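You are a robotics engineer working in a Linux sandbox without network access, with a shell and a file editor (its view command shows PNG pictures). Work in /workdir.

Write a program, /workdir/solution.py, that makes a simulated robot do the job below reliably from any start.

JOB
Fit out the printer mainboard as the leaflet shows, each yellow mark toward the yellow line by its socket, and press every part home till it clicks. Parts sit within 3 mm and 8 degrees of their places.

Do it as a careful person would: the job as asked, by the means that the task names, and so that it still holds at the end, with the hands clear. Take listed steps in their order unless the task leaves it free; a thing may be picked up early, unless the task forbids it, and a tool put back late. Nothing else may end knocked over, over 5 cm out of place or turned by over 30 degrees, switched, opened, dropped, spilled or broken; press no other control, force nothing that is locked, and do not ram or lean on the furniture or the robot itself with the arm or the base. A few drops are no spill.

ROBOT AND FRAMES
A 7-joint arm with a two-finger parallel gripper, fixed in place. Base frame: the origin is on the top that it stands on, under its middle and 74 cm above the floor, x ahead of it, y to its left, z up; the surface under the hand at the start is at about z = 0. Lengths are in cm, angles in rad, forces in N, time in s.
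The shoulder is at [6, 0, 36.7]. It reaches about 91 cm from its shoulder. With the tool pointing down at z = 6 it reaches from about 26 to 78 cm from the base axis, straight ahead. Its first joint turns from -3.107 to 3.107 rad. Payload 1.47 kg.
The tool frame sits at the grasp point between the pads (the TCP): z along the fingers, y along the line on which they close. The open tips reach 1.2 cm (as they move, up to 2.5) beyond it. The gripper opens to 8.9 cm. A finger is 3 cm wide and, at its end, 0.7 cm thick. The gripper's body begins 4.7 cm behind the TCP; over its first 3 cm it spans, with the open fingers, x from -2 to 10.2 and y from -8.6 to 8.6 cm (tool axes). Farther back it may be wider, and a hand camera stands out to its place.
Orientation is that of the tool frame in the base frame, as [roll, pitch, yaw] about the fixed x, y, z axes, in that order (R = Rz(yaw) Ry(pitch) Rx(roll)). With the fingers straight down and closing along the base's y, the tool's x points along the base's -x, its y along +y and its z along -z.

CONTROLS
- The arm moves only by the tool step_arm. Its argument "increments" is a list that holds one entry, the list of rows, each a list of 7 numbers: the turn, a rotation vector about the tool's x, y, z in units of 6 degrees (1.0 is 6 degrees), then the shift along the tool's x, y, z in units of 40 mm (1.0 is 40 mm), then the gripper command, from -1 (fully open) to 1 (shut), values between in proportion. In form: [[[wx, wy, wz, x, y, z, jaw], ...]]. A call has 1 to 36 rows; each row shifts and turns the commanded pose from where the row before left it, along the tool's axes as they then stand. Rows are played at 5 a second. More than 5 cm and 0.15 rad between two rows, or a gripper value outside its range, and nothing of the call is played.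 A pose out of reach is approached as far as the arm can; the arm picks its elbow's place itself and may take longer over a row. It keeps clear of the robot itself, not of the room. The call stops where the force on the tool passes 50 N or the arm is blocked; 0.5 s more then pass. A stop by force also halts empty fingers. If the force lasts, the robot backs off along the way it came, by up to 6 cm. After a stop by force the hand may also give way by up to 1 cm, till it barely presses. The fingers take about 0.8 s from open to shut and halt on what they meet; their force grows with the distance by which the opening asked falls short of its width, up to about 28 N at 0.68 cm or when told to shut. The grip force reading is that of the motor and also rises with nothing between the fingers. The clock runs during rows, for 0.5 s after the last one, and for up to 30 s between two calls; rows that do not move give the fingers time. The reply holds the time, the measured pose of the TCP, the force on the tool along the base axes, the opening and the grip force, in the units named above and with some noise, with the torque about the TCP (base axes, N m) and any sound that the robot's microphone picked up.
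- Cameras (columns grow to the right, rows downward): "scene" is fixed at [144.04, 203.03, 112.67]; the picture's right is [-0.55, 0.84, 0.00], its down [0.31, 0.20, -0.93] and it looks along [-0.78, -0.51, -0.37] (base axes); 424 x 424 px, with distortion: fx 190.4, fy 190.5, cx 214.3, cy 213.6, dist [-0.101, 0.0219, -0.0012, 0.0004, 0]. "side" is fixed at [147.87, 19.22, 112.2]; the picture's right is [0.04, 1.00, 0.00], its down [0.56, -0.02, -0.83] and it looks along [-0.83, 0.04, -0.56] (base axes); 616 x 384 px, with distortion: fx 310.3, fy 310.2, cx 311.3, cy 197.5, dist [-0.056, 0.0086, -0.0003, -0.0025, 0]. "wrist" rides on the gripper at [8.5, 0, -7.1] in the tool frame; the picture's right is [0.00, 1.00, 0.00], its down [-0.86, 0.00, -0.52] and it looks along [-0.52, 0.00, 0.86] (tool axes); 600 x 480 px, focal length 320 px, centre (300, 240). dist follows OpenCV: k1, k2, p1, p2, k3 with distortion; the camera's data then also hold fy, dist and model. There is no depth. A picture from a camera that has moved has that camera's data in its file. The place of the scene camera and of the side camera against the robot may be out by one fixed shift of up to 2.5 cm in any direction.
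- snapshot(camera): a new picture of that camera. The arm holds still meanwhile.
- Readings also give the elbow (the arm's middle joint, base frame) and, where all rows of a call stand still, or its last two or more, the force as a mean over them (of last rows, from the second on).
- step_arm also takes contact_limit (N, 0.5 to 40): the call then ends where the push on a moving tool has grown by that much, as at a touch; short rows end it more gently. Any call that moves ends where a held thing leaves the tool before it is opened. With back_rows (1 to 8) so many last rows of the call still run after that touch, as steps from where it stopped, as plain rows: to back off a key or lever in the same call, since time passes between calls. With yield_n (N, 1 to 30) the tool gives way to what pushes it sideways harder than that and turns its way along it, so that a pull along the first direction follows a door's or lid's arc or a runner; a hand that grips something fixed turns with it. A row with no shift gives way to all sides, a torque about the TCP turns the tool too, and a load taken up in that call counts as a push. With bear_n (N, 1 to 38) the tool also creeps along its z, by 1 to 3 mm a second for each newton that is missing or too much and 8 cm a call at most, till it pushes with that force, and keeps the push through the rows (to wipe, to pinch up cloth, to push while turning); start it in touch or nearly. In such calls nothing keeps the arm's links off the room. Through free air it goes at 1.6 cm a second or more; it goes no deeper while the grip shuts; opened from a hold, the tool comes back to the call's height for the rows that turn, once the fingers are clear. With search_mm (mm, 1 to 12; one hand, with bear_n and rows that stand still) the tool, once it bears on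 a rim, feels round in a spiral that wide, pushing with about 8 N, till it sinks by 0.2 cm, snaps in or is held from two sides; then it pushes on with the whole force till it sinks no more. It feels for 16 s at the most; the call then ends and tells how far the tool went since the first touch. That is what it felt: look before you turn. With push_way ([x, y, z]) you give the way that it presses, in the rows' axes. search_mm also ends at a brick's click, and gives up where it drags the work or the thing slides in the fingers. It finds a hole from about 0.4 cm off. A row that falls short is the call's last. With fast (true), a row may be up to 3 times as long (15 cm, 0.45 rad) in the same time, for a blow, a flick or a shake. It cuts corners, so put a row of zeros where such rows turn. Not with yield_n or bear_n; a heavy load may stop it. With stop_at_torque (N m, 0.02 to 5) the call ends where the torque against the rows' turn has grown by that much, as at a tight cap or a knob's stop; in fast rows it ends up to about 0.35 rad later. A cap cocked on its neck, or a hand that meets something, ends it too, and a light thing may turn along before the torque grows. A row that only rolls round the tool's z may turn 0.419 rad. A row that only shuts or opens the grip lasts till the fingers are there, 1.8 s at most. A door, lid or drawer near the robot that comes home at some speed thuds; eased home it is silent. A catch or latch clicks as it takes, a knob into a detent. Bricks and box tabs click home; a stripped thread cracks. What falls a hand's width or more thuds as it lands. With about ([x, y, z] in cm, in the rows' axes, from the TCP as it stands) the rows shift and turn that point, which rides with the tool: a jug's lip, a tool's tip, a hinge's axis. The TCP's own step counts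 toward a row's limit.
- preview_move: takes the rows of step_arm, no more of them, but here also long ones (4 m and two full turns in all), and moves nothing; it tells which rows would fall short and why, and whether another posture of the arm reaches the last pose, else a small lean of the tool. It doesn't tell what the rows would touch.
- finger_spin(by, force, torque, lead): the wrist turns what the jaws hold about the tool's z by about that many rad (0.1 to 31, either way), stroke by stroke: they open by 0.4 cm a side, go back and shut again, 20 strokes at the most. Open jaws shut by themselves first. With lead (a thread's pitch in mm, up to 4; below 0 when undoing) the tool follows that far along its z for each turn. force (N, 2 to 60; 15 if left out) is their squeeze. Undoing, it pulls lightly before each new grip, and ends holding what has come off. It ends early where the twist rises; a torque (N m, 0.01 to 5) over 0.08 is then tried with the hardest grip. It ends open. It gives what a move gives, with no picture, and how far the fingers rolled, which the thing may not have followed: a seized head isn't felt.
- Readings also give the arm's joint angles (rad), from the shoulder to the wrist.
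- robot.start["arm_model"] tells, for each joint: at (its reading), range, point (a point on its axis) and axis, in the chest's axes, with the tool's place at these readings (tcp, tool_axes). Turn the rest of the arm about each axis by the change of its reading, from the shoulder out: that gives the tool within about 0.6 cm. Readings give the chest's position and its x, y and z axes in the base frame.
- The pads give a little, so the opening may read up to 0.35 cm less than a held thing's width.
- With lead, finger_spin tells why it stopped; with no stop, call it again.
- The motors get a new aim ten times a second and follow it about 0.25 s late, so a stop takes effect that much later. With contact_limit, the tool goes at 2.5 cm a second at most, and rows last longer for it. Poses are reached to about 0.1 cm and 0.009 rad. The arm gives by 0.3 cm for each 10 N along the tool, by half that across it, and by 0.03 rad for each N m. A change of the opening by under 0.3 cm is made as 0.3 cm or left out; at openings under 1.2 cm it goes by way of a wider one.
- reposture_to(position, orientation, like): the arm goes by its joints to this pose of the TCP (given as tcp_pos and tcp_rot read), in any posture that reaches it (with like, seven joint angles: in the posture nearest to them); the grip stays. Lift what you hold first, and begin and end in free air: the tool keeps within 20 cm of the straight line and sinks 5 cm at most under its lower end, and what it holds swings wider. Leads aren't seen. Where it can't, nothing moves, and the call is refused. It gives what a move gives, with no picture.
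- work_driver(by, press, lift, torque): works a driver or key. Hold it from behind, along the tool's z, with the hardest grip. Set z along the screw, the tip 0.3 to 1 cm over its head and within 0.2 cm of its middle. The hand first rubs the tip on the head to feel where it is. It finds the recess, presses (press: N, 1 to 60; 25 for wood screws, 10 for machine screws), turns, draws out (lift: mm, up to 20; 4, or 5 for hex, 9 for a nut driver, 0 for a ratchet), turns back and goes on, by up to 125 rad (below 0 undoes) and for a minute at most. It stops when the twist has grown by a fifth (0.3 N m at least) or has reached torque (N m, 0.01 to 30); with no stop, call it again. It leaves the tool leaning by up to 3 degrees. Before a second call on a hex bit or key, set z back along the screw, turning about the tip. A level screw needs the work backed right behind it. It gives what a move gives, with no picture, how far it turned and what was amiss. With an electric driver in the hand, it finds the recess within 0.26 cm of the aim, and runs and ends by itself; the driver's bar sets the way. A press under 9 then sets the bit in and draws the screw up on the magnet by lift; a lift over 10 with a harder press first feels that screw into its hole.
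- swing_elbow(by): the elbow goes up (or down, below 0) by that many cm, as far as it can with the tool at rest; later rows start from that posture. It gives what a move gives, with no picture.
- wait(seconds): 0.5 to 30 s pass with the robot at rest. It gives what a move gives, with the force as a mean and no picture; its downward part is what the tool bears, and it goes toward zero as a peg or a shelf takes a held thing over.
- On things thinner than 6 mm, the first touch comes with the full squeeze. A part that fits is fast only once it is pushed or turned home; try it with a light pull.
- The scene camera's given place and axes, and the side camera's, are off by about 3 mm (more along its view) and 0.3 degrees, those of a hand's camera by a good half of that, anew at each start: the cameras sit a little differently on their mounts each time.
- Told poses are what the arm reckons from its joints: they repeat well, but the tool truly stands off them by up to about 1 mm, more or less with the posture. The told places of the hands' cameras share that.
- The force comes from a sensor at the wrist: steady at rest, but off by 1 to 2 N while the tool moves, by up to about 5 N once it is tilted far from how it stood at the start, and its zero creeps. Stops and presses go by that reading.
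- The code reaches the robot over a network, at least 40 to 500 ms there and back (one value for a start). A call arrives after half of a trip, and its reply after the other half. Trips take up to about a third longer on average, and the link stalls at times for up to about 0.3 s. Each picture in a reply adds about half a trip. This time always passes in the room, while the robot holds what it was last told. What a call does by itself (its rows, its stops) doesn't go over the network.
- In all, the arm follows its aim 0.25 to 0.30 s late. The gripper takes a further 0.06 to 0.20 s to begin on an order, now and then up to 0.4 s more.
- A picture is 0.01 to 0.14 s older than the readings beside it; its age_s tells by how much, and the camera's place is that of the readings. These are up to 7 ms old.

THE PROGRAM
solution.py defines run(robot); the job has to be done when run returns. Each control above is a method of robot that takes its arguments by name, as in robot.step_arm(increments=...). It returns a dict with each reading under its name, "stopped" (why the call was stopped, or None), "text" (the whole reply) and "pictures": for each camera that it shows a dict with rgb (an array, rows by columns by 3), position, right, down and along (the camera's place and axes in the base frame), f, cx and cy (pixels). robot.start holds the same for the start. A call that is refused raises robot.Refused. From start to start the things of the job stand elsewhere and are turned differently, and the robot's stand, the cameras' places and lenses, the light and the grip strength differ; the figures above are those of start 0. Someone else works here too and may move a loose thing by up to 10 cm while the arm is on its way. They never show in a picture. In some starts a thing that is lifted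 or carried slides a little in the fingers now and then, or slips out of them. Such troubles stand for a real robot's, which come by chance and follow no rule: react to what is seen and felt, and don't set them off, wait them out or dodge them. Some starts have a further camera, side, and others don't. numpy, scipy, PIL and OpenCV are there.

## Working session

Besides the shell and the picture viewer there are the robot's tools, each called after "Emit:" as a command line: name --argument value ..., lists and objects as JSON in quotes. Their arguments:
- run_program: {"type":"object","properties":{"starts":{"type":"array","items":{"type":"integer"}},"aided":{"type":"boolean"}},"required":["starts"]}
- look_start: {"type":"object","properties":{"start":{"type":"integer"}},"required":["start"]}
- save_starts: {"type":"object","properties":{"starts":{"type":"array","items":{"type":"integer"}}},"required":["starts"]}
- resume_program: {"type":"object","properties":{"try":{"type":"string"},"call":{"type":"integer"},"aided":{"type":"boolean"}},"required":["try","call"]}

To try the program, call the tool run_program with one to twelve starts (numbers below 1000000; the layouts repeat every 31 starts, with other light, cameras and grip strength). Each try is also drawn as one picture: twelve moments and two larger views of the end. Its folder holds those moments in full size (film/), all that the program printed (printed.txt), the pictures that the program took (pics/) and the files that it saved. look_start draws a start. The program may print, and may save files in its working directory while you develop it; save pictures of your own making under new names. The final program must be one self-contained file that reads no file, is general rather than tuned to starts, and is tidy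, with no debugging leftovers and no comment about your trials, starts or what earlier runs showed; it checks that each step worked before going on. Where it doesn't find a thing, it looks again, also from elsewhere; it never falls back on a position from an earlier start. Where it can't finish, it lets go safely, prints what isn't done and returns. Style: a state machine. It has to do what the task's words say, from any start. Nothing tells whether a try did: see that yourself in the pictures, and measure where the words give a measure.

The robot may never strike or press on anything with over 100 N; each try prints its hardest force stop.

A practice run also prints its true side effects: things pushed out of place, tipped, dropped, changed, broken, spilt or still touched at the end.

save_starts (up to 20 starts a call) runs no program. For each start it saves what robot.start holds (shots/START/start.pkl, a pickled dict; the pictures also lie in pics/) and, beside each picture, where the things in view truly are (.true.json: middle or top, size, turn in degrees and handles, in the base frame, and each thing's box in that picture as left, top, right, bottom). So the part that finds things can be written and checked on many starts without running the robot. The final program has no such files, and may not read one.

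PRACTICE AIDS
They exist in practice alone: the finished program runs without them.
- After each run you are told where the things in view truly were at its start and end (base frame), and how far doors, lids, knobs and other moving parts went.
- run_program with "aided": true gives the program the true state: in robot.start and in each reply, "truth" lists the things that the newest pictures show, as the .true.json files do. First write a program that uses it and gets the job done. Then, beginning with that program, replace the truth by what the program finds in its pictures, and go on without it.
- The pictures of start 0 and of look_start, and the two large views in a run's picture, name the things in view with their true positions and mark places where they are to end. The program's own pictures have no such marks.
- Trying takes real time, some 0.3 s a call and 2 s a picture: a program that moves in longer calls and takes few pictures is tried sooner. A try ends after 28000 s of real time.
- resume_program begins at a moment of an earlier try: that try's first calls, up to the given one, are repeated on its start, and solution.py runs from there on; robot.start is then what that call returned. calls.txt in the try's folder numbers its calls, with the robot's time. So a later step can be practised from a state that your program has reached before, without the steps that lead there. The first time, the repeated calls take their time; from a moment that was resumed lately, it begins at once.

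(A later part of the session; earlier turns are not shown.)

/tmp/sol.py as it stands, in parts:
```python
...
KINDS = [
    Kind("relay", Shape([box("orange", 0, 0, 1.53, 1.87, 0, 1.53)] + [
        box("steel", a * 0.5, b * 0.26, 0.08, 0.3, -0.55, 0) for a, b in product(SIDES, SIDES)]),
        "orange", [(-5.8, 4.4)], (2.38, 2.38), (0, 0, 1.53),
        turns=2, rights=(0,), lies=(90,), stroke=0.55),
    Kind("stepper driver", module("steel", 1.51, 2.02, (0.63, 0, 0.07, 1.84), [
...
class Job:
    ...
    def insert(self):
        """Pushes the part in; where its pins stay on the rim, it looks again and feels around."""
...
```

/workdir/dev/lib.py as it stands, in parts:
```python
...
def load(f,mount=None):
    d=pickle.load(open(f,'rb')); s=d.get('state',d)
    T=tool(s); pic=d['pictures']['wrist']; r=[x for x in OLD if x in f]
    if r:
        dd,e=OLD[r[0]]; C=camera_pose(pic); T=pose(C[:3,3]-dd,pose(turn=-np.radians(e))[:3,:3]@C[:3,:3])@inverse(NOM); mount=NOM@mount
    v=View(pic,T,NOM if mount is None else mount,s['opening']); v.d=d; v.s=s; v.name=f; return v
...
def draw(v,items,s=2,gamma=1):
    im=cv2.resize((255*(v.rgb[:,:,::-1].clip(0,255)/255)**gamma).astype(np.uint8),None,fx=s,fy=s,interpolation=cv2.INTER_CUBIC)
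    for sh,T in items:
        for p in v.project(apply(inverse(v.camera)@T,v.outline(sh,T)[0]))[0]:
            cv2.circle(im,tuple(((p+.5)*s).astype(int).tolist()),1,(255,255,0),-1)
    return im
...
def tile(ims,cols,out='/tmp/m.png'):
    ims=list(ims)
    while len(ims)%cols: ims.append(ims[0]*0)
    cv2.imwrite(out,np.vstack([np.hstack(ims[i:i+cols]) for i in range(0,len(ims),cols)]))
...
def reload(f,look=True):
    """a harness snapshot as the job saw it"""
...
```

```bash
cd /workdir && cat src/b_model.py
```

```text
# ---------------------------------------------------------------- what the things look like

# Hue and its play in degrees, then the ranges of saturation and of brightness.
PAINTS = {
    "table": (0, 180, 0.00, 0.12, 0.36, 0.85),
    "wood": (42, 11, 0.22, 0.50, 0.40, 1.30),
    "foam": (355, 13, 0.24, 0.52, 0.35, 1.00),
    "board": (3, 7, 0.18, 0.76, 0.25, 0.66),
    "black": (0, 180, 0.00, 0.25, 0.04, 0.36),
    "hole": (0, 180, 0.00, 1.00, 0.00, 0.09),
    "steel": (0, 180, 0.00, 0.16, 0.45, 1.30),
    "yellow": (53, 6, 0.50, 0.90, 0.50, 1.30),
    "green": (125, 25, 0.30, 0.90, 0.15, 0.90),
    "orange": (22, 7, 0.52, 0.95, 0.45, 1.30),
    "red": (4, 7, 0.55, 0.90, 0.74, 1.30),
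    "blue": (208, 13, 0.22, 0.90, 0.36, 1.20),
    "fins": (216, 18, 0.22, 0.95, 0.10, 0.78),
    "navy": (225, 14, 0.22, 0.90, 0.20, 1.20),
    "purple": (274, 18, 0.22, 0.85, 0.15, 0.85),
    "teal": (172, 18, 0.20, 0.90, 0.20, 0.85),
    "mixed": (0, 180, 0.00, 1.00, 0.00, 1.30),      # fine pins and lettering, which tell nothing
}
PAINT = {name: index for index, name in enumerate(PAINTS)}
TABLE_RGB, WOOD_RED, BOARD_RED = np.array([160, 160, 157]), 207, 152


def box(paint, x, y, length, width, foot, top):
    return PAINT[paint], False, (x, y, (foot + top) / 2), (length / 2, width / 2, (top - foot) / 2)


def disc(paint, x, y, width, foot, top):
    return PAINT[paint], True, (x, y, (foot + top) / 2), (width / 2, width / 2, (top - foot) / 2)


class Shape:
    """A rigid thing made of painted boxes and upright cylinders."""

    BEARINGS = unit(np.array([p for p in grid(*[range(-2, 3)] * 3) if abs(p).max() == 2]))

    def __init__(self, blocks, grain=0.1):
        self.blocks = blocks
        self.paint, self.round, self.middle, self.half = (np.array(c) for c in zip(*blocks))
        self.corners = self.middle[:, None] + self.half[:, None] * grid(SIDES, SIDES, SIDES)
        self.low, self.high = self.corners.min((0, 1)), self.corners.max((0, 1))
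        self.centre = (self.low + self.high) / 2
        self.radius = np.linalg.norm(self.high - self.centre)
        self.grain = grain

    @cached_property
    def surface(self):
        """Points all over the outside, each with its normal, its paint and its share of area."""
        patches = []
        for paint, is_round, middle, half in zip(self.paint, self.round, self.middle, self.half):
            ticks = [cells(2 * h / self.grain) for h in half]
            faces = []
            for axis, side in product([2] if is_round else range(3), SIDES):
                spots = grid(*[[side] if i == axis else ticks[i] for i in range(3)])
                area = 4 * half.prod() / half[axis] / len(spots)
                spots = spots[np.hypot(*spots.T[:2]) < (1 if is_round else 2)]
                faces.append((spots, spots * np.eye(3)[axis], area))
            if is_round:
                around, height = grid(circle(round(6.3 * half[0] / self.grain) + 1), ticks[2]).T
                spots = np.column_stack([np.cos(around), np.sin(around), height])
                faces.append((spots, spots * (1, 1, 0), 4 * np.pi * half[0] * half[2] / len(spots)))
            patches += [(middle + half * spots, normals, [paint] * len(spots), [area] * len(spots))
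                        for spots, normals, area in faces]
        points, normals, paints, areas = (np.concatenate(c) for c in zip(*patches))
        off = np.abs((points + 0.005 * normals)[:, None] - self.middle) / self.half
        buried = ((off.max(2) < 1) & (~self.round | (np.hypot(off[..., 0], off[..., 1]) < 1))).any(1)
        return points[~buried], normals[~buried], paints[~buried], areas[~buried]

    @cached_property
    def probes(self):
        """Some surface points, their paints, and the area that each shows from each bearing."""
        points, normals, paints, areas = self.surface
        areas = areas * (paints != PAINT["mixed"])
        count = int(300 + 100 * self.radius)
        shares = (np.arange(count) + np.random.default_rng(0).random(count)) / count
        chosen = np.searchsorted(np.cumsum(areas) / areas.sum(), shares)
        points, normals, shown = points[chosen], normals[chosen], []
        for bearing in self.BEARINGS:
            eye = self.centre + 200 * bearing
            unhidden = self.cast(eye, points - eye)[0] > 0.9999
            shown.append(unhidden * np.maximum(normals @ bearing, 0) * areas.sum() / count)
        return points.astype(np.float32), paints[chosen], np.array(shown, np.float32)

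    @cached_property
    def rims(self):
        """Points along the blocks' edges, each with the edge's direction."""
        points, tangents = [], []
        for is_round, middle, half in zip(self.round, self.middle, self.half):
            levels = SIDES if half[2] > 0.03 else (1,)
            if is_round:
                around, height = grid(circle(int(4 + 35 * half[0])), levels).T
                points.append(middle + half * np.column_stack([np.cos(around), np.sin(around), height]))
                tangents.append(np.column_stack([-np.sin(around), np.cos(around), 0 * around]))
                continue
            for axis in np.flatnonzero(half > 0.07):
                ticks = [SIDES, SIDES, levels]
                ticks[axis] = 0.9 * cells(min(2 * half[axis] / (0.1 + self.grain / 2), 40))
                points.append(middle + half * grid(*ticks))
                tangents.append(np.tile(np.eye(3)[axis], (len(points[-1]), 1)))
        return np.vstack(points), np.vstack(tangents)

    def edges(self, eye):
        """The rims, and the cylinders' outlines as they are seen from eye."""
        points, tangents = ([column] for column in self.rims)
        for k in np.flatnonzero(self.round & (self.half[:, 2] > 0.2)):
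            x, y = eye[:2] - self.middle[k, :2]
            spread = np.arccos(self.half[k, 0] / max(np.hypot(x, y), self.half[k, 0]))
            around, height = grid(np.arctan2(y, x) + spread * np.array(SIDES), 0.9 * cells(8)).T
            outline = np.column_stack([np.cos(around), np.sin(around), height])
            points.append(self.middle[k] + self.half[k] * outline)
            tangents.append(np.tile(UP, (len(around), 1)))
        return np.vstack(points), np.vstack(tangents)

    def meet(self, k, eye, rays):
        """After how many of their lengths the rays (x, y and z arrays) meet block k, else inf."""
        middle, half = (self.middle[k] - eye).tolist(), self.half[k].tolist()
        slabs = [(middle[i] / rays[i], half[i] / np.abs(rays[i]))
                 for i in ([2] if self.round[k] else range(3))]
        if self.round[k]:
            flat = rays[0] ** 2 + rays[1] ** 2
            closest = (middle[0] * rays[0] + middle[1] * rays[1]) / flat
            room = half[0] ** 2 - sum((closest * rays[i] - middle[i]) ** 2 for i in (0, 1))
            slabs.append((closest, np.sign(room) * np.sqrt(np.abs(room) / flat)))
        near = np.max([mid - span for mid, span in slabs], 0)
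        far = np.min([mid + span for mid, span in slabs], 0)
        return np.where((near < far) & (near > 0), near, np.inf)

    def cast(self, eye, rays):
        """Where the rays first meet the shape, and which paint they meet."""
        rays = np.ascontiguousarray(rays.T) + 1e-12
        depths = np.array([self.meet(k, eye, rays) for k in range(len(self.paint))])
        return depths.min(0), self.paint[depths.argmin(0)]


WOOD_TOP, BOARD_TOP, FOAM_TOP, SEAT = 1.4, 2.5, 2.43, 3.38


def module(paint, length, width, pins, fittings):
    """A small circuit board on two rows of pins; pins gives one row's x, y, length and width."""
    x, y, dx, dy = pins
    rows = [box("mixed", side * x, side * y, dx, dy, -0.6, 0) for side in SIDES]
    rows += [box("black", side * x, side * y, dx + 0.18, dy + 0.18, 0, 0.21) for side in SIDES]
    return Shape([box(paint, 0, 0, length, width, 0.21, 0.37)] + rows + fittings)


def fuse(paint):
    blades = [box("steel", 0, side * 0.46, 0.07, 0.52, -0.55, 0) for side in SIDES]
    return Shape([box(paint, 0, 0, 0.46, 1.8, 0, 1.08), box(paint, 0, 0, 0.56, 1.88, 1.08, 1.28),
                  box("mixed", 0, 0, 0.4, 0.6, 1.28, 1.29)] + blades)


@dataclass(eq=False)
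class Kind:
    name: str
    shape: Shape
    paints: str             # the paints by which it is spotted
    sockets: list           # x and y on the kit
    foam: tuple             # length and width of the foam pad that it comes in
    crown: tuple            # where to press on it
    turns: int = 1          # in how many ways round it fits
    rights: tuple = (0, 22, 70)     # tilts, in degrees, from which it comes to stand on a flat top
    lies: tuple = (180,)            # tilts at which it can be laid down on the way to that
    seat: float = SEAT
    stroke: float = 0.6     # how far it sinks from the socket's mouth till it is home


# In the leaflet's order.
KINDS = [
    Kind("relay", Shape([box("orange", 0, 0, 1.53, 1.87, 0, 1.53)] + [
        box("steel", a * 0.5, b * 0.26, 0.08, 0.3, -0.55, 0) for a, b in product(SIDES, SIDES)]),
        "orange", [(-5.8, 4.4)], (2.38, 2.38), (0, 0, 1.53),
        turns=2, rights=(0,), lies=(90,), stroke=0.55),
    Kind("stepper driver", module("steel", 1.51, 2.02, (0.63, 0, 0.07, 1.84), [
        box("yellow", 0, -0.71, 0.83, 0.46, 0.37, 0.54), box("fins", 0, 0.28, 0.93, 1.25, 0.37, 0.64)] + [
        box("fins", 0, 0.28 + 0.285 * k, 0.93, 0.11, 0.64, 1.54) for k in range(-2, 3)]),
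        "fins", [(-2.4 + 2.8 * k, 4.6) for k in range(5)], (2.38, 2.88), (0, 0.1, 1.54),
        rights=(0, 15), lies=(100,)),
    Kind("radio module", module("teal", 2.79, 1.64, (0, 0.63, 1.4, 0.07), [
        box("steel", -0.4, 0, 1.44, 1.01, 0.37, 0.95), box("yellow", 1.06, 0, 0.62, 1.31, 0.37, 0.39)]),
        "teal", [(7.4, 0)], (2.49, 2.39), (-0.1, 0, 0.95)),
    Kind("processor module", module("purple", 4.56, 1.78, (0, 0.76, 3.65, 0.07), [
        box("black", 0.49, 0, 1.97, 1.14, 0.37, 1.16), box("steel", -1.96, 0, 0.73, 0.72, 0.37, 0.84),
        box("yellow", -1.96, 0, 0.57, 0.72, 0.84, 0.86)] + [
        box("steel", 0, side * 0.76, 3.8, 0.12, 0.37, 0.39) for side in SIDES]),
        "purple", [(0.2, 0)], (4.78, 2.61), (0.1, 0, 1.16)),
    Kind("blue fuse", fuse("blue"), "blue", [(-5.8, -4.4)], (2.38, 2.38), (0, 0, 1.3),
         turns=2, rights=(), lies=(90,), stroke=0.55),
    Kind("red fuse", fuse("red"), "red", [(-5.8, 0)], (2.38, 2.38), (0, 0, 1.3),
         turns=2, rights=(), lies=(90,), stroke=0.55),
    Kind("menu wheel", Shape([
        disc("black", 0, 0, 1.8, 0, 1.48), disc("steel", 0, 0, 1.41, 1.48, 1.52),
        disc("hole", 0, 0, 0.7, -0.01, 0)]),
        "black", [(7.8, -4.4)], None, (0, 0, 1.52),
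        turns=24, rights=(0, 22.5), lies=(90, 105), seat=3.2, stroke=1.0),
    Kind("screen module", module("navy", 5.37, 2.95, (0, 1.02, 1.4, 0.07), [
        box("black", 0, 0.34, 4.94, 2.23, 0.37, 0.9), box("yellow", 0, -1.28, 4.64, 0.33, 0.37, 0.39)]),
        "black navy", [(0.8, -4.6)], (2.48, 3.15), (0, 0, 0.9)),
    Kind("terminal plug", Shape([
        box("green", 0, 0, 1.18, 1.46, 0, 1.67), box("yellow", -0.44, 0, 0.3, 1.38, 1.67, 1.69)] + [
        block for y in (0.38, -0.38) for block in (
            disc("steel", 0.14, y, 0.53, 1.67, 1.69), box("black", -0.59, y, 0.02, 0.52, 0.35, 1.0),
            box("steel", 0, 0.85 * y, 0.08, 0.4, -0.55, 0))]),
        "green", [(-9.4, 4.4), (-9.4, 0), (-9.4, -4.4)], (2.38, 2.38), (0, 0, 1.69),
        rights=(), lies=(90,), stroke=0.55),
]


def mainboard_shape():
    blocks = [box("table", 0, 0, 22, 14, WOOD_TOP, 1.65),
              box("board", 0, 0, 21.56, 13.55, BOARD_TOP - 0.16, BOARD_TOP),
              box("steel", 7.8, -4.4, 1.25, 1.25, BOARD_TOP, 3.17), disc("steel", 7.8, -4.4, 0.6, 3.17, 4.15)]
    housings = {  # paint, length and width; the yellow line's offset, length and width
        "relay": ("black", 1.74, 1.41, None),
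        "stepper driver": ("black", 2.02, 2.52, (0, -1.7, 1.42, 0.42)),
        "radio module": ("black", 2.14, 2.02, (1.91, 0, 0.42, 1.63)),
        "processor module": ("black", 4.43, 2.26, (-2.8, 0, 0.42, 1.82)),
        "blue fuse": ("black", 0.74, 2.05, None),
        "red fuse": ("black", 0.74, 2.05, None),
        "screen module": ("black", 2.14, 2.77, (0, -1.86, 4.43, 0.42)),
        "terminal plug": ("green", 1.21, 1.71, (-1.06, 0, 0.42, 1.42))}
    for kind in KINDS:
        for x, y in kind.sockets if kind.name in housings else ():
            paint, length, width, line = housings[kind.name]
            blocks.append(box(paint, x, y, length, width, BOARD_TOP, SEAT))
            if line:
                blocks.append(box("yellow", x + line[0], y + line[1], *line[2:], BOARD_TOP, 2.51))
            if kind.name == "stepper driver":
                blocks.append(disc("steel", x + 1.355, 2.7, 0.43, BOARD_TOP, 2.77))
    screws = [disc("steel", a * 10.33, b * 6.33, 0.45, BOARD_TOP, 2.67) for a, b in product(SIDES, SIDES)]
    return Shape(blocks + screws, grain=0.4)


# The mainboard lies with some play between corner blocks on the tray.
MAINBOARD = mainboard_shape()
TRAY = Shape([box("wood", 0, 1.5, 62, 22, 0, WOOD_TOP)] + [
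    box("wood", a * x, b * y, length, width, WOOD_TOP, BOARD_TOP) for a, b in product(SIDES, SIDES)
    for x, y, length, width in ((11.55, 6.65, 0.7, 2.5), (10.3, 7.55, 1.8, 0.7))], grain=0.4)
KIT = Shape(TRAY.blocks + MAINBOARD.blocks, grain=0.4)

# The leaflet leans back behind the tray; its frame lies in the middle of its foot. It is found by
# its lower row of pictures, and counts as a sheet on which anything may be printed.
LEANING = pose(turn=(np.radians(61), 0, 0))
LEAFLET = Shape([box("mixed", 0, 15, 42.6, 30.4, -0.1, 0)])
PICTURES = Shape([box("steel", 0, 6, 42, 12, -0.1, 0), box("board", 13.5, 6.8, 12, 7.8, 0, 0.01)] + [
    box("board", x + 3.5 * k, y + 0.75 * k, 3.5, 5.6, 0, 0.01)
    for x, y in ((-13.4, 6.1), (0.1, 7.3)) for k in (-1, 0, 1)], grain=0.6)


@lru_cache(None)
def foam_shape(kind):
    return Shape([box("foam", 0, 0, *kind.foam, WOOD_TOP - FOAM_TOP, 0)])


def fingertip(opening):
    """How far the fingers reach beyond the TCP."""
    return np.sqrt(5.3 ** 2 - (opening / 2 - 1) ** 2) - 2.75


def hand_shape(opening):
    """The fingers and their knuckles in the tool frame, as far as they hide things."""
    tip, inner = fingertip(opening), opening / 2
    return Shape([block for side in SIDES for block in (
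        box("black", 0, side * (inner + 0.55), 3, 1.2, tip - 5, tip),
        box("black", 0, side * (inner + 1.3), 3.4, 2.4, tip - 8, tip - 3.8),
        box("black", 0, side * (inner + 2.2), 3.4, 4.2, tip - 9, tip - 5.4))])
```

```bash
cd /workdir && cat src/c_vision.py
```

```text
# ---------------------------------------------------------------- seeing

def likeness_table(shade):
    """How like each paint (0 to 1) every colour of a 64 x 64 x 64 cube is, if shade may dim it."""
    rgb = (grid(*[np.arange(64)] * 3) + 0.5) * 5 / 255
    hue, saturation, value = cv2.cvtColor(rgb[None].astype(np.float32), cv2.COLOR_RGB2HSV)[0].T
    table = []
    for own, play, pale, rich, dark, light in PAINTS.values():
        misfit = (((hue - own + 180) % 360 - 180) / (play + 0.5 / (saturation * value + 0.01))) ** 4
        misfit *= play < 180
        misfit += ((saturation - saturation.clip(pale, rich)) / (0.05 + 0.012 / value)) ** 2
        misfit += (np.log(value / value.clip(shade * dark, light)) / 0.15) ** 2
        table.append(np.exp(-misfit / 2))
    return np.array(table, np.float32)


IN_LIGHT, IN_SHADE = likeness_table(1), likeness_table(0.4)


def sample(image, pixels):
    x, y = np.moveaxis(pixels.astype(np.float32), -1, 0)
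    return cv2.remap(image, x, y, cv2.INTER_LINEAR, borderMode=cv2.BORDER_REPLICATE)


def softened(image):
    return cv2.blur(cv2.blur(image.astype(np.float32), (81, 81)), (81, 81))


def colour_code(rgb):
    return np.minimum(rgb // 5, 63).astype(np.int32) @ np.array([4096, 64, 1], np.int32)


def camera_pose(picture):
    axes = np.column_stack([picture[name] for name in ("right", "down", "along")])
    return pose(picture["position"], Rotation.from_matrix(axes).as_matrix())


class View:
    """A picture from the wrist camera. A scene is a list of shapes with their poses."""

    def __init__(self, picture, tool, mount, opening):
        self.rgb = cv2.GaussianBlur(np.asarray(picture["rgb"], np.float32), (0, 0), 0.7)
        self.tool, self.camera, self.hand = tool, tool @ mount, (hand_shape(opening), tool)
        self.focal, self.overexposed = picture["f"], self.rgb[..., 0] > 245
        self.centre = np.array([picture["cx"], picture["cy"]]) - 0.5
        self.size = np.array(self.rgb.shape[1::-1])

    def project(self, points):
        """Pixels and depths of points given in the camera's frame."""
        depth = np.maximum(points[..., 2], 0.1)
        return points[..., :2] / depth[..., None] * self.focal + self.centre, depth

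    def rays(self, pixels):
        """In the camera's frame, each with a depth of one."""
        return np.insert((pixels - self.centre) / self.focal, 2, 1, axis=-1)

    def render(self, scene):
        """The depth and the paint that the scene, on its table, gives each pixel."""
        rays = self.rays(np.dstack(np.meshgrid(*map(np.arange, self.size)))).astype(np.float32)
        depth = self.camera[2, 3] / np.maximum(rays @ -self.camera[2, :3], 0.01)
        paint = np.full(depth.shape, PAINT["table"])
        for shape, T in scene:
            seen = inverse(self.camera) @ T
            eye = inverse(seen)[:3, 3]
            pixels = self.project(apply(seen, shape.corners))[0].clip(-1, self.size).astype(int)
            for k, (low, high) in enumerate(zip(pixels.min(1).clip(0), pixels.max(1) + 1)):
                window = np.s_[low[1]:high[1], low[0]:high[0]]
                met = shape.meet(k, eye, np.moveaxis(rays[window] @ seen[:3, :3], -1, 0) + 1e-12)
                paint[window][met < depth[window]] = shape.paint[k]
                depth[window] = np.minimum(depth[window], met)
        return depth, paint

    def greying(self):
        """The gains for red, green and blue that make the table top a middle grey."""
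        rgb = self.rgb[::4, ::4].reshape(-1, 3)
        gains = np.ones(3)
        for most in (0.3, 0.15, 0.1):
            grey = (np.ptp(rgb * gains, axis=1) < most * rgb.max(1)) & (rgb.min(1) > 70) & (rgb.max(1) < 252)
            if grey.any():
                gains = TABLE_RGB / np.median(rgb[grey], 0)
        return gains

    def balance(self, scene):
        """Takes exposure and soft shadows out, going by the wood and the board."""
        paint = self.render(scene + [self.hand])[1]
        red, green, blue = np.moveaxis(self.rgb, 2, 0)
        red[:] = np.maximum(red, 1.1 * green * (self.overexposed & (blue < 0.88 * green)))
        wood, board = ((red > 1.2 * blue + 10) & (paint == PAINT[name]) for name in ("wood", "board"))
        due, seen = WOOD_RED * wood + BOARD_RED * board, red * (wood | board)
        overall = (due.mean() + 0.5) / (seen.mean() + 0.5)
        due, seen = softened(due) + 10, softened(overall * seen) + 10
        self.rgb *= overall * (due / seen).clip(0.75, 1.4)[..., None]

    def expect(self, scene, likeness=IN_LIGHT):
        """Notes how well the known scene accounts for each pixel."""
        self.scene, self.likeness = scene + [self.hand], likeness
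        self.depth, paint = self.render(self.scene)
        self.code = colour_code(self.rgb)
        self.known = likeness[paint, self.code]
        # The table does not account for what is much brighter than the table around it.
        table, bright = paint == PAINT["table"], self.rgb.max(2)
        around = (softened(bright * self.known * table) + 2) / (softened(self.known * table) + 0.01)
        self.known *= np.exp(-(table * (bright / around - 1.15).clip(0) / 0.12) ** 2)

    def spots(self, paints, height, least, most, others=()):
        """The middles of unexplained patches of the named paints, with areas between least and most.

        A patch may have the other paints in it too. It is taken to lie that high over what is behind it.
        """
        paints = [PAINT[name] for name in paints.split()]
        own, mixed = (self.likeness[ks].max(0)[self.code] - self.known > 0.4 for ks in (paints, [*paints, *others]))
        patches = cv2.morphologyEx(mixed.astype(np.uint8), cv2.MORPH_OPEN, np.ones((3, 3)))
        patches = cv2.morphologyEx(patches, cv2.MORPH_CLOSE, np.ones((5, 5)))
        labels, stats, middles = cv2.connectedComponentsWithStats(patches)[1:]
        owned, spots = np.bincount(labels.ravel(), own.ravel()), []
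        for count, painted, (x, y) in zip(stats[1:, cv2.CC_STAT_AREA], owned[1:], middles[1:]):
            ray = self.camera[:3, :3] @ self.rays(np.array([x, y]))
            depth = self.depth[int(y), int(x)] + height / min(ray[2], -0.01)
            area = count * (depth / self.focal) ** 2
            if least < area < most and depth < 120 and painted > 0.1 * count:
                spots.append((area, self.camera[:3, 3] + depth * ray))
        return spots

    def evidence(self, shape, turns, places):
        """For many poses of a shape, the areas that it newly explains, that match, and that show."""
        points, paints, shown = shape.probes
        R, eye = self.camera[:3, :3], self.camera[:3, 3]
        bearing = np.einsum("ni,nij->nj", eye - places, turns)
        seen = (R.T @ turns).astype(np.float32) @ points.T + ((places - eye) @ R).astype(np.float32)[..., None]
        depth = np.maximum(seen[:, 2], 0.1)
        x, y = ((seen[:, i] / depth * self.focal + float(self.centre[i] + 0.5)).astype(np.int32) for i in (0, 1))
        inside = (x >= 0) & (x < self.size[0]) & (y >= 0) & (y < self.size[1])
        pixel = (y * self.size[0] + x) * inside
        area = shown[(bearing @ Shape.BEARINGS.T).argmax(1)] * (inside & (depth < self.depth.take(pixel) + 0.25))
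        like = self.likeness.take(paints * self.likeness.shape[1] + self.code.take(pixel))
        return (area * (like - self.known.take(pixel))).sum(1), (area * like).sum(1), area.sum(1)

    def outline(self, shape, T):
        """The shape's visible edges between two paints: points, directions, and the paints."""
        seen = inverse(self.camera) @ T
        points, tangents = shape.edges(inverse(seen)[:3, 3])
        at, own = self.project(apply(seen, points))
        inside = ((at > 4) & (at < self.size - 5)).all(1)
        points, tangents, at, own = points[inside], tangents[inside], at[inside], own[inside]
        across = unit(self.project(apply(seen, points + 0.01 * tangents))[0] - at)[:, ::-1] * SIDES
        rays = self.rays(np.vstack([at + step * across for step in (-0.1, 0.1, -1.8, 1.8)]))
        depth, paint = np.full(len(rays), np.inf), np.full(len(rays), PAINT["table"])
        for other, place in self.scene + [(shape, T)]:
            camera = inverse(place) @ self.camera
            local, towards = rays @ camera[:3, :3].T, other.centre - camera[:3, 3]
            near = np.flatnonzero(towards @ towards - (unit(local) @ towards) ** 2 < other.radius ** 2)
            met, painted = other.cast(camera[:3, 3], local[near])
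            first = met < depth[near]
            depth[near[first]], paint[near[first]] = met[first], painted[first]
        depth, paint = depth.reshape(4, -1), paint.reshape(4, -1)
        keep = (np.abs(depth[:2].min(0) - own) < 0.06) & (paint[0] != paint[1])
        keep &= ((paint[:2] == paint[2:]) & (paint[:2] != PAINT["mixed"])).all(0)
        return points[keep], tangents[keep], paint[:2, keep]

    def trace(self, outline, T, reach):
        """Seeks each point of an outline within reach pixels: where it is, its normal, its weight."""
        points, tangents, paint = outline
        seen = inverse(self.camera) @ T
        at = self.project(apply(seen, points))[0]
        along = unit(self.project(apply(seen, points + 0.01 * tangents))[0] - at)
        across = along[:, ::-1] * SIDES
        steps = np.arange(-reach - 2, reach + 2.1, 0.5)
        line = at[:, None] + steps[:, None] * across[:, None]
        colour = sum(sample(self.rgb, line + step * along[:, None]) for step in (-1, 0, 1)) / 3
        before, after = self.likeness[paint[..., None], colour_code(colour)]
        slope = np.linalg.norm(colour[:, 4:-2] - colour[:, 2:-4], axis=2)
        left, peak, right = slope[:, :-2], slope[:, 1:-1], slope[:, 2:]
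        suits = (0.2 + before[:, :-8]) * (0.2 + after[:, 8:]) * peak / (peak + 15)
        suits *= (peak >= left) & (peak > right) & (peak > 5)
        best = np.arange(len(at)), (suits * np.exp(-(steps[4:-4] / reach) ** 2)).argmax(1)
        bend = np.maximum(2 * peak[best] - left[best] - right[best], 1e-3)
        shift = steps[4:-4][best[1]] + (0.25 * (right[best] - left[best]) / bend).clip(-0.5, 0.5)
        return at + shift[:, None] * across, across, suits[best]


def solve(misses, weights, start, play, reach):
    """The values near start, and within about play of zero, at which the edges' misses are least."""
    now = misses(start)
    slopes = np.column_stack([(misses(start + 1e-5 * e) - now) / 1e-5 for e in np.eye(len(start))])
    step = np.zeros(len(start))
    for _ in range(6):
        trust = weights / (1 + ((now + slopes @ step) / max(0.5, reach / 5)) ** 2) / max(2, reach / 2) ** 2
        step = -np.linalg.solve(slopes.T * trust @ slopes + np.diag(play ** -2.0),
                                slopes.T @ (trust * now) + start / play ** 2)
    return start + step, now + slopes @ step


def fit(shape, guess, views, play, reaches=(6, 4, 3, 2), mount_play=()):
    """Lays a shape's edges on those in the views.

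    play is how far it may shift along and turn about its own axes. Returns its pose and the share
    of its edges that were found. With mount_play the views' cameras are corrected as well.
    """
    play = np.r_[play, mount_play]
    values, share = np.zeros(len(play)), 0.0
    cameras = {view: view.camera for view in views}

    def placed(v):
        return guess @ pose(v[:3], v[3:6])

    def camera(view, v):
        return cameras[view] @ pose(v[6:9], v[9:]) if mount_play else view.camera

    def misses(v):
        return np.concatenate([
            ((view.project(apply(inverse(camera(view, v)) @ placed(v), points))[0] - found) * across).sum(1)
            for view, points, found, across, _ in traces])

    for reach in reaches:
        outlines = [(view, view.outline(shape, placed(values))) for view in views]
        traces = [(view, outline[0], *view.trace(outline, placed(values), reach))
                  for view, outline in outlines if len(outline[0]) > 4]
        if not traces:
            return guess, 0.0
        weights = np.concatenate([trace[-1] for trace in traces])
        values, left = solve(misses, weights, values, play, reach)
        share = np.mean((np.abs(left) < 1.2) & (weights > 0.1))
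        for view in views:
            view.camera = camera(view, values)
    return placed(values), share


def search(shape, guesses, views, shift, turn, count=4, terrain=None):
    """The few poses near the guesses for which the colours speak most, the best first.

    shift and turn give the first scatter along and about the base axes; it narrows round by round.
    A pose in which the shape's body is sunk in the terrain is lifted out of it.
    """
    body = shape.middle[0] + 0.75 * shape.half[0] * grid(SIDES, SIDES, SIDES) - shape.centre
    random = np.random.default_rng(0)
    turns, places = np.array([T[:3, :3] for T in guesses]), np.array([apply(T, shape.centre) for T in guesses])
    for scale, keep in zip(0.72 ** np.arange(9), (60, 40, 30, 20, 14, 10, 8, 6, count)):
        brood = int(np.clip(1500 / len(turns), 6, 60))
        noise = scale * random.normal(size=(len(turns), brood, 6))
        noise[:, 0] = 0
        noise = noise.reshape(-1, 6)
        turns = Rotation.from_rotvec(noise[:, 3:] * turn).as_matrix() @ turns.repeat(brood, 0)
        places = places.repeat(brood, 0) + noise[:, :3] * shift
        if terrain:
            places[:, 2] += (-0.1 - terrain.clearance(places[:, None] + body @ turns.swapaxes(1, 2))).clip(0)
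        gain = sum(view.evidence(shape, turns, places - turns @ shape.centre)[0] for view in views)
        best = gain.reshape(-1, brood).argmax(1) + np.arange(0, len(gain), brood)
        best = best[np.argsort(-gain[best])[:keep]]
        turns, places = turns[best], places[best]
    return [pose(place - R @ shape.centre, R) for R, place in zip(turns, places)]


@dataclass
class Sighting:
    place: np.ndarray
    edges: float            # share of the edges that were found
    colours: float          # share of the area whose colours match
    gain: float             # area that only this thing explains

    @property
    def sure(self):
        return self.edges > 0.6 and self.colours > 0.3 and self.gain > 0.2

    @property
    def merit(self):
        return self.gain * self.edges


def sight(shape, guess, views, play, reaches=(6, 4, 3, 2)):
    """Fits a shape to the views and tells how well it suits them."""
    T, edges = fit(shape, guess, views, play, reaches)
    gain, match, area = sum(np.ravel(view.evidence(shape, T[None, :3, :3], T[None, :3, 3])) for view in views)
    return Sighting(T, edges, match / max(area, 0.3), gain)


def merged(spots, apart=1.2):
    """The spots' points, the largest first, without those that lie beside a larger one."""
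    points = []
    for _, point in sorted(spots, key=lambda spot: -spot[0]):
        if all(np.linalg.norm(point - other) > apart for other in points):
            points.append(point)
    return points


def find_kit(view):
    """The likeliest pose of the kit in a view from high up, if there is one."""
    view.expect([])
    guesses = [level(x, y, 0, yaw) for x, y, _ in merged(view.spots("board", BOARD_TOP, 40, 600))[:4]
               for yaw in circle(16)]
    if not guesses:
        return None
    sightings = [sight(KIT, guess, [view], (1, 1, 0.2, 0.003, 0.003, 0.05))
                 for guess in search(KIT, guesses, [view], (2, 2, 0), (0, 0, 0.15))]
    return max(sightings, key=lambda sighting: sighting.merit)


def find_leaflet(kit, views):
    """The pose of the leaflet behind the kit, if it is seen."""
    guesses = [kit @ pose((x, 16, 0)) @ LEANING for x in range(-18, 19, 2)]
    guess = search(PICTURES, guesses, views, (1.2, 1.2, 0), (0, 0, 0.06))[0]
    seen = sight(PICTURES, guess, views, (0.3, 0.1, 0.2, 0.001, 0.01, 0.005))
    return seen.place if seen.colours > 0.6 and seen.gain > 60 else None


def find_packed(kind, views):
    """The poses of the parts of one kind that stand in their foam pads."""
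    packed = Shape(kind.shape.blocks + foam_shape(kind).blocks)
    spots = merged([spot for view in views for spot in view.spots(kind.paints, 1.8, 0.2, 22)])
    sightings, places = [], []
    for x, y, _ in spots[:12]:
        guesses = [level(x, y, FOAM_TOP, yaw) for yaw in circle(12)]
        sightings += [sight(packed, guess, views, (0.3, 0.3, 0.03, 0.003, 0.003, 0.1), (4, 2))
                      for guess in search(packed, guesses, views, (0.5, 0.5, 0), (0, 0, 0.2), count=2)]
    for sighting in sorted(sightings, key=lambda sighting: -sighting.merit):
        if sighting.sure and all(distance(sighting.place, place) > 2 for place in places):
            places.append(sighting.place)
    return places[:len(kind.sockets)]


FACES = [pose(turn=np.radians((x, y, 0))) for x, y in ((0, 0), (180, 0), (0, 90), (0, -90), (90, 0), (-90, 0))]


def settled(shape, T):
    """The pose turned about the shape's centre till its steepest axis is upright, and that axis."""
    k = np.abs(T[2, :3]).argmax()
    turn = Rotation.align_vectors(UP * np.sign(T[2, k]), T[:3, k])[0].as_matrix()
    return pose(apply(T, shape.centre), turn @ T[:3, :3]) @ pose(-shape.centre), k


def find_loose(shape, point, views, terrain, likely=()):
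    """The likeliest pose of a shape that rests near a point, any way up; level poses are favoured."""
    turns = [level(0, 0, 0, yaw) @ face for yaw in circle(18) for face in FACES]
    turns += [pose(turn=R) for R in Rotation.random(140, random_state=0).as_matrix()]
    for shift, turn in ((0.5, 0.15), (0.2, 0.25)):
        guesses = [pose(point) @ T @ pose(-shape.centre) for T in turns]
        found = search(shape, guesses, views, shift, turn, 4, terrain)
        point = apply(found[0], shape.centre)
    # A blocky part looks much the same when it is turned over about its body.
    body = shape.middle[0]
    for face in FACES:
        flips = [found[0] @ pose(body) @ face @ level(0, 0, 0, yaw) @ pose(-body) for yaw in circle(4)]
        found += search(shape, flips, views, 0.15, 0.05, count=1)
    found += [T for T in likely if np.linalg.norm(apply(T, shape.centre) - point) < 0.8]

    def weighed(seen):
        """A pose in which the part hovers, or is sunk anywhere but in a likely place, counts less."""
        gap = terrain.clearance(apply(seen.place, shape.surface[0][::2] * 0.85 + shape.centre * 0.15))
        if len(views) > 1 and not -0.15 < gap < 0.45 and all(distance(seen.place, T) > 0.7 for T in likely):
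            seen.gain *= 0.8 if gap > -0.8 else 0
        return seen

    free = [weighed(sight(shape, guess, views, (0.3, 0.3, 0.3, 0.2, 0.2, 0.2))) for guess in found]
    flat = [weighed(sight(shape, T, views, np.r_[0.2, 0.2, 0.2, 0.002 + 0.1 * np.eye(3)[k]], (4, 3, 2)))
            for T, k in (settled(shape, seen.place) for seen in free if abs(seen.place[2, :3]).max() > 0.9)]
    free, flat = (max(sightings, key=lambda seen: seen.merit) for sightings in (free, flat or free))
    return flat if flat.merit > 0.92 * free.merit else free
```

```bash
cd /workdir && cat > /tmp/v.py <<'E'
import sys; sys.path.insert(0,'/workdir/dev')
from lib import *
ims=[]
for n in (154,155,156,157):
    f=glob.glob(f'runs/020_start15/s{n}_*')[0]; v=reload(f)
    d=pickle.load(open(glob.glob('runs/020_start15/s157_*')[0],'rb'))
    T=d['kit']@d['places'][11]
    ims.append(draw(v,[(KINDS[7].shape,T)],s=1.3))
    print([t for t in v.d['truth'] if 'screen' in t['name']])
tile(ims,2)
E
OMP_NUM_THREADS=1 python3 /tmp/v.py; sed -n 1226,1234p runs/020_start15/calls.txt | cut -c1-400; cat runs/020_start15/printed.txt
```

```text
[{'name': 'screen module', 'centre': [23.0, -16.3, 2.2], 'size': [5.4, 3.0, 1.6], 'yaw': -93.0, 'tilt': 0, 'foot_top_z': [1.4, 3.0]}]
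[{'name': 'screen module', 'centre': [23.0, -16.3, 2.2], 'size': [5.4, 3.0, 1.6], 'yaw': -93.0, 'tilt': 0, 'foot_top_z': [1.4, 3.0]}]
[{'name': 'screen module', 'centre': [23.0, -16.3, 2.2], 'size': [5.4, 3.0, 1.6], 'yaw': -93.0, 'tilt': 0, 'foot_top_z': [1.4, 3.0]}]
[{'name': 'screen module', 'centre': [23.0, -16.3, 2.2], 'size': [5.4, 3.0, 1.6], 'yaw': -93.0, 'tilt': 0, 'foot_top_z': [1.4, 3.0]}]
1226 1967.1 s step_arm
1227 1968.5 s step_arm
1228 1969.5 s step_arm
1229 1970.7 s step_arm
1230 1972.2 s reposture_to
1231 1973.3 s wait
1232 1973.3 s snapshot
1233 1978.3 s reposture_to
1234 1979.3 s step_arm
All parts are pressed home.
```

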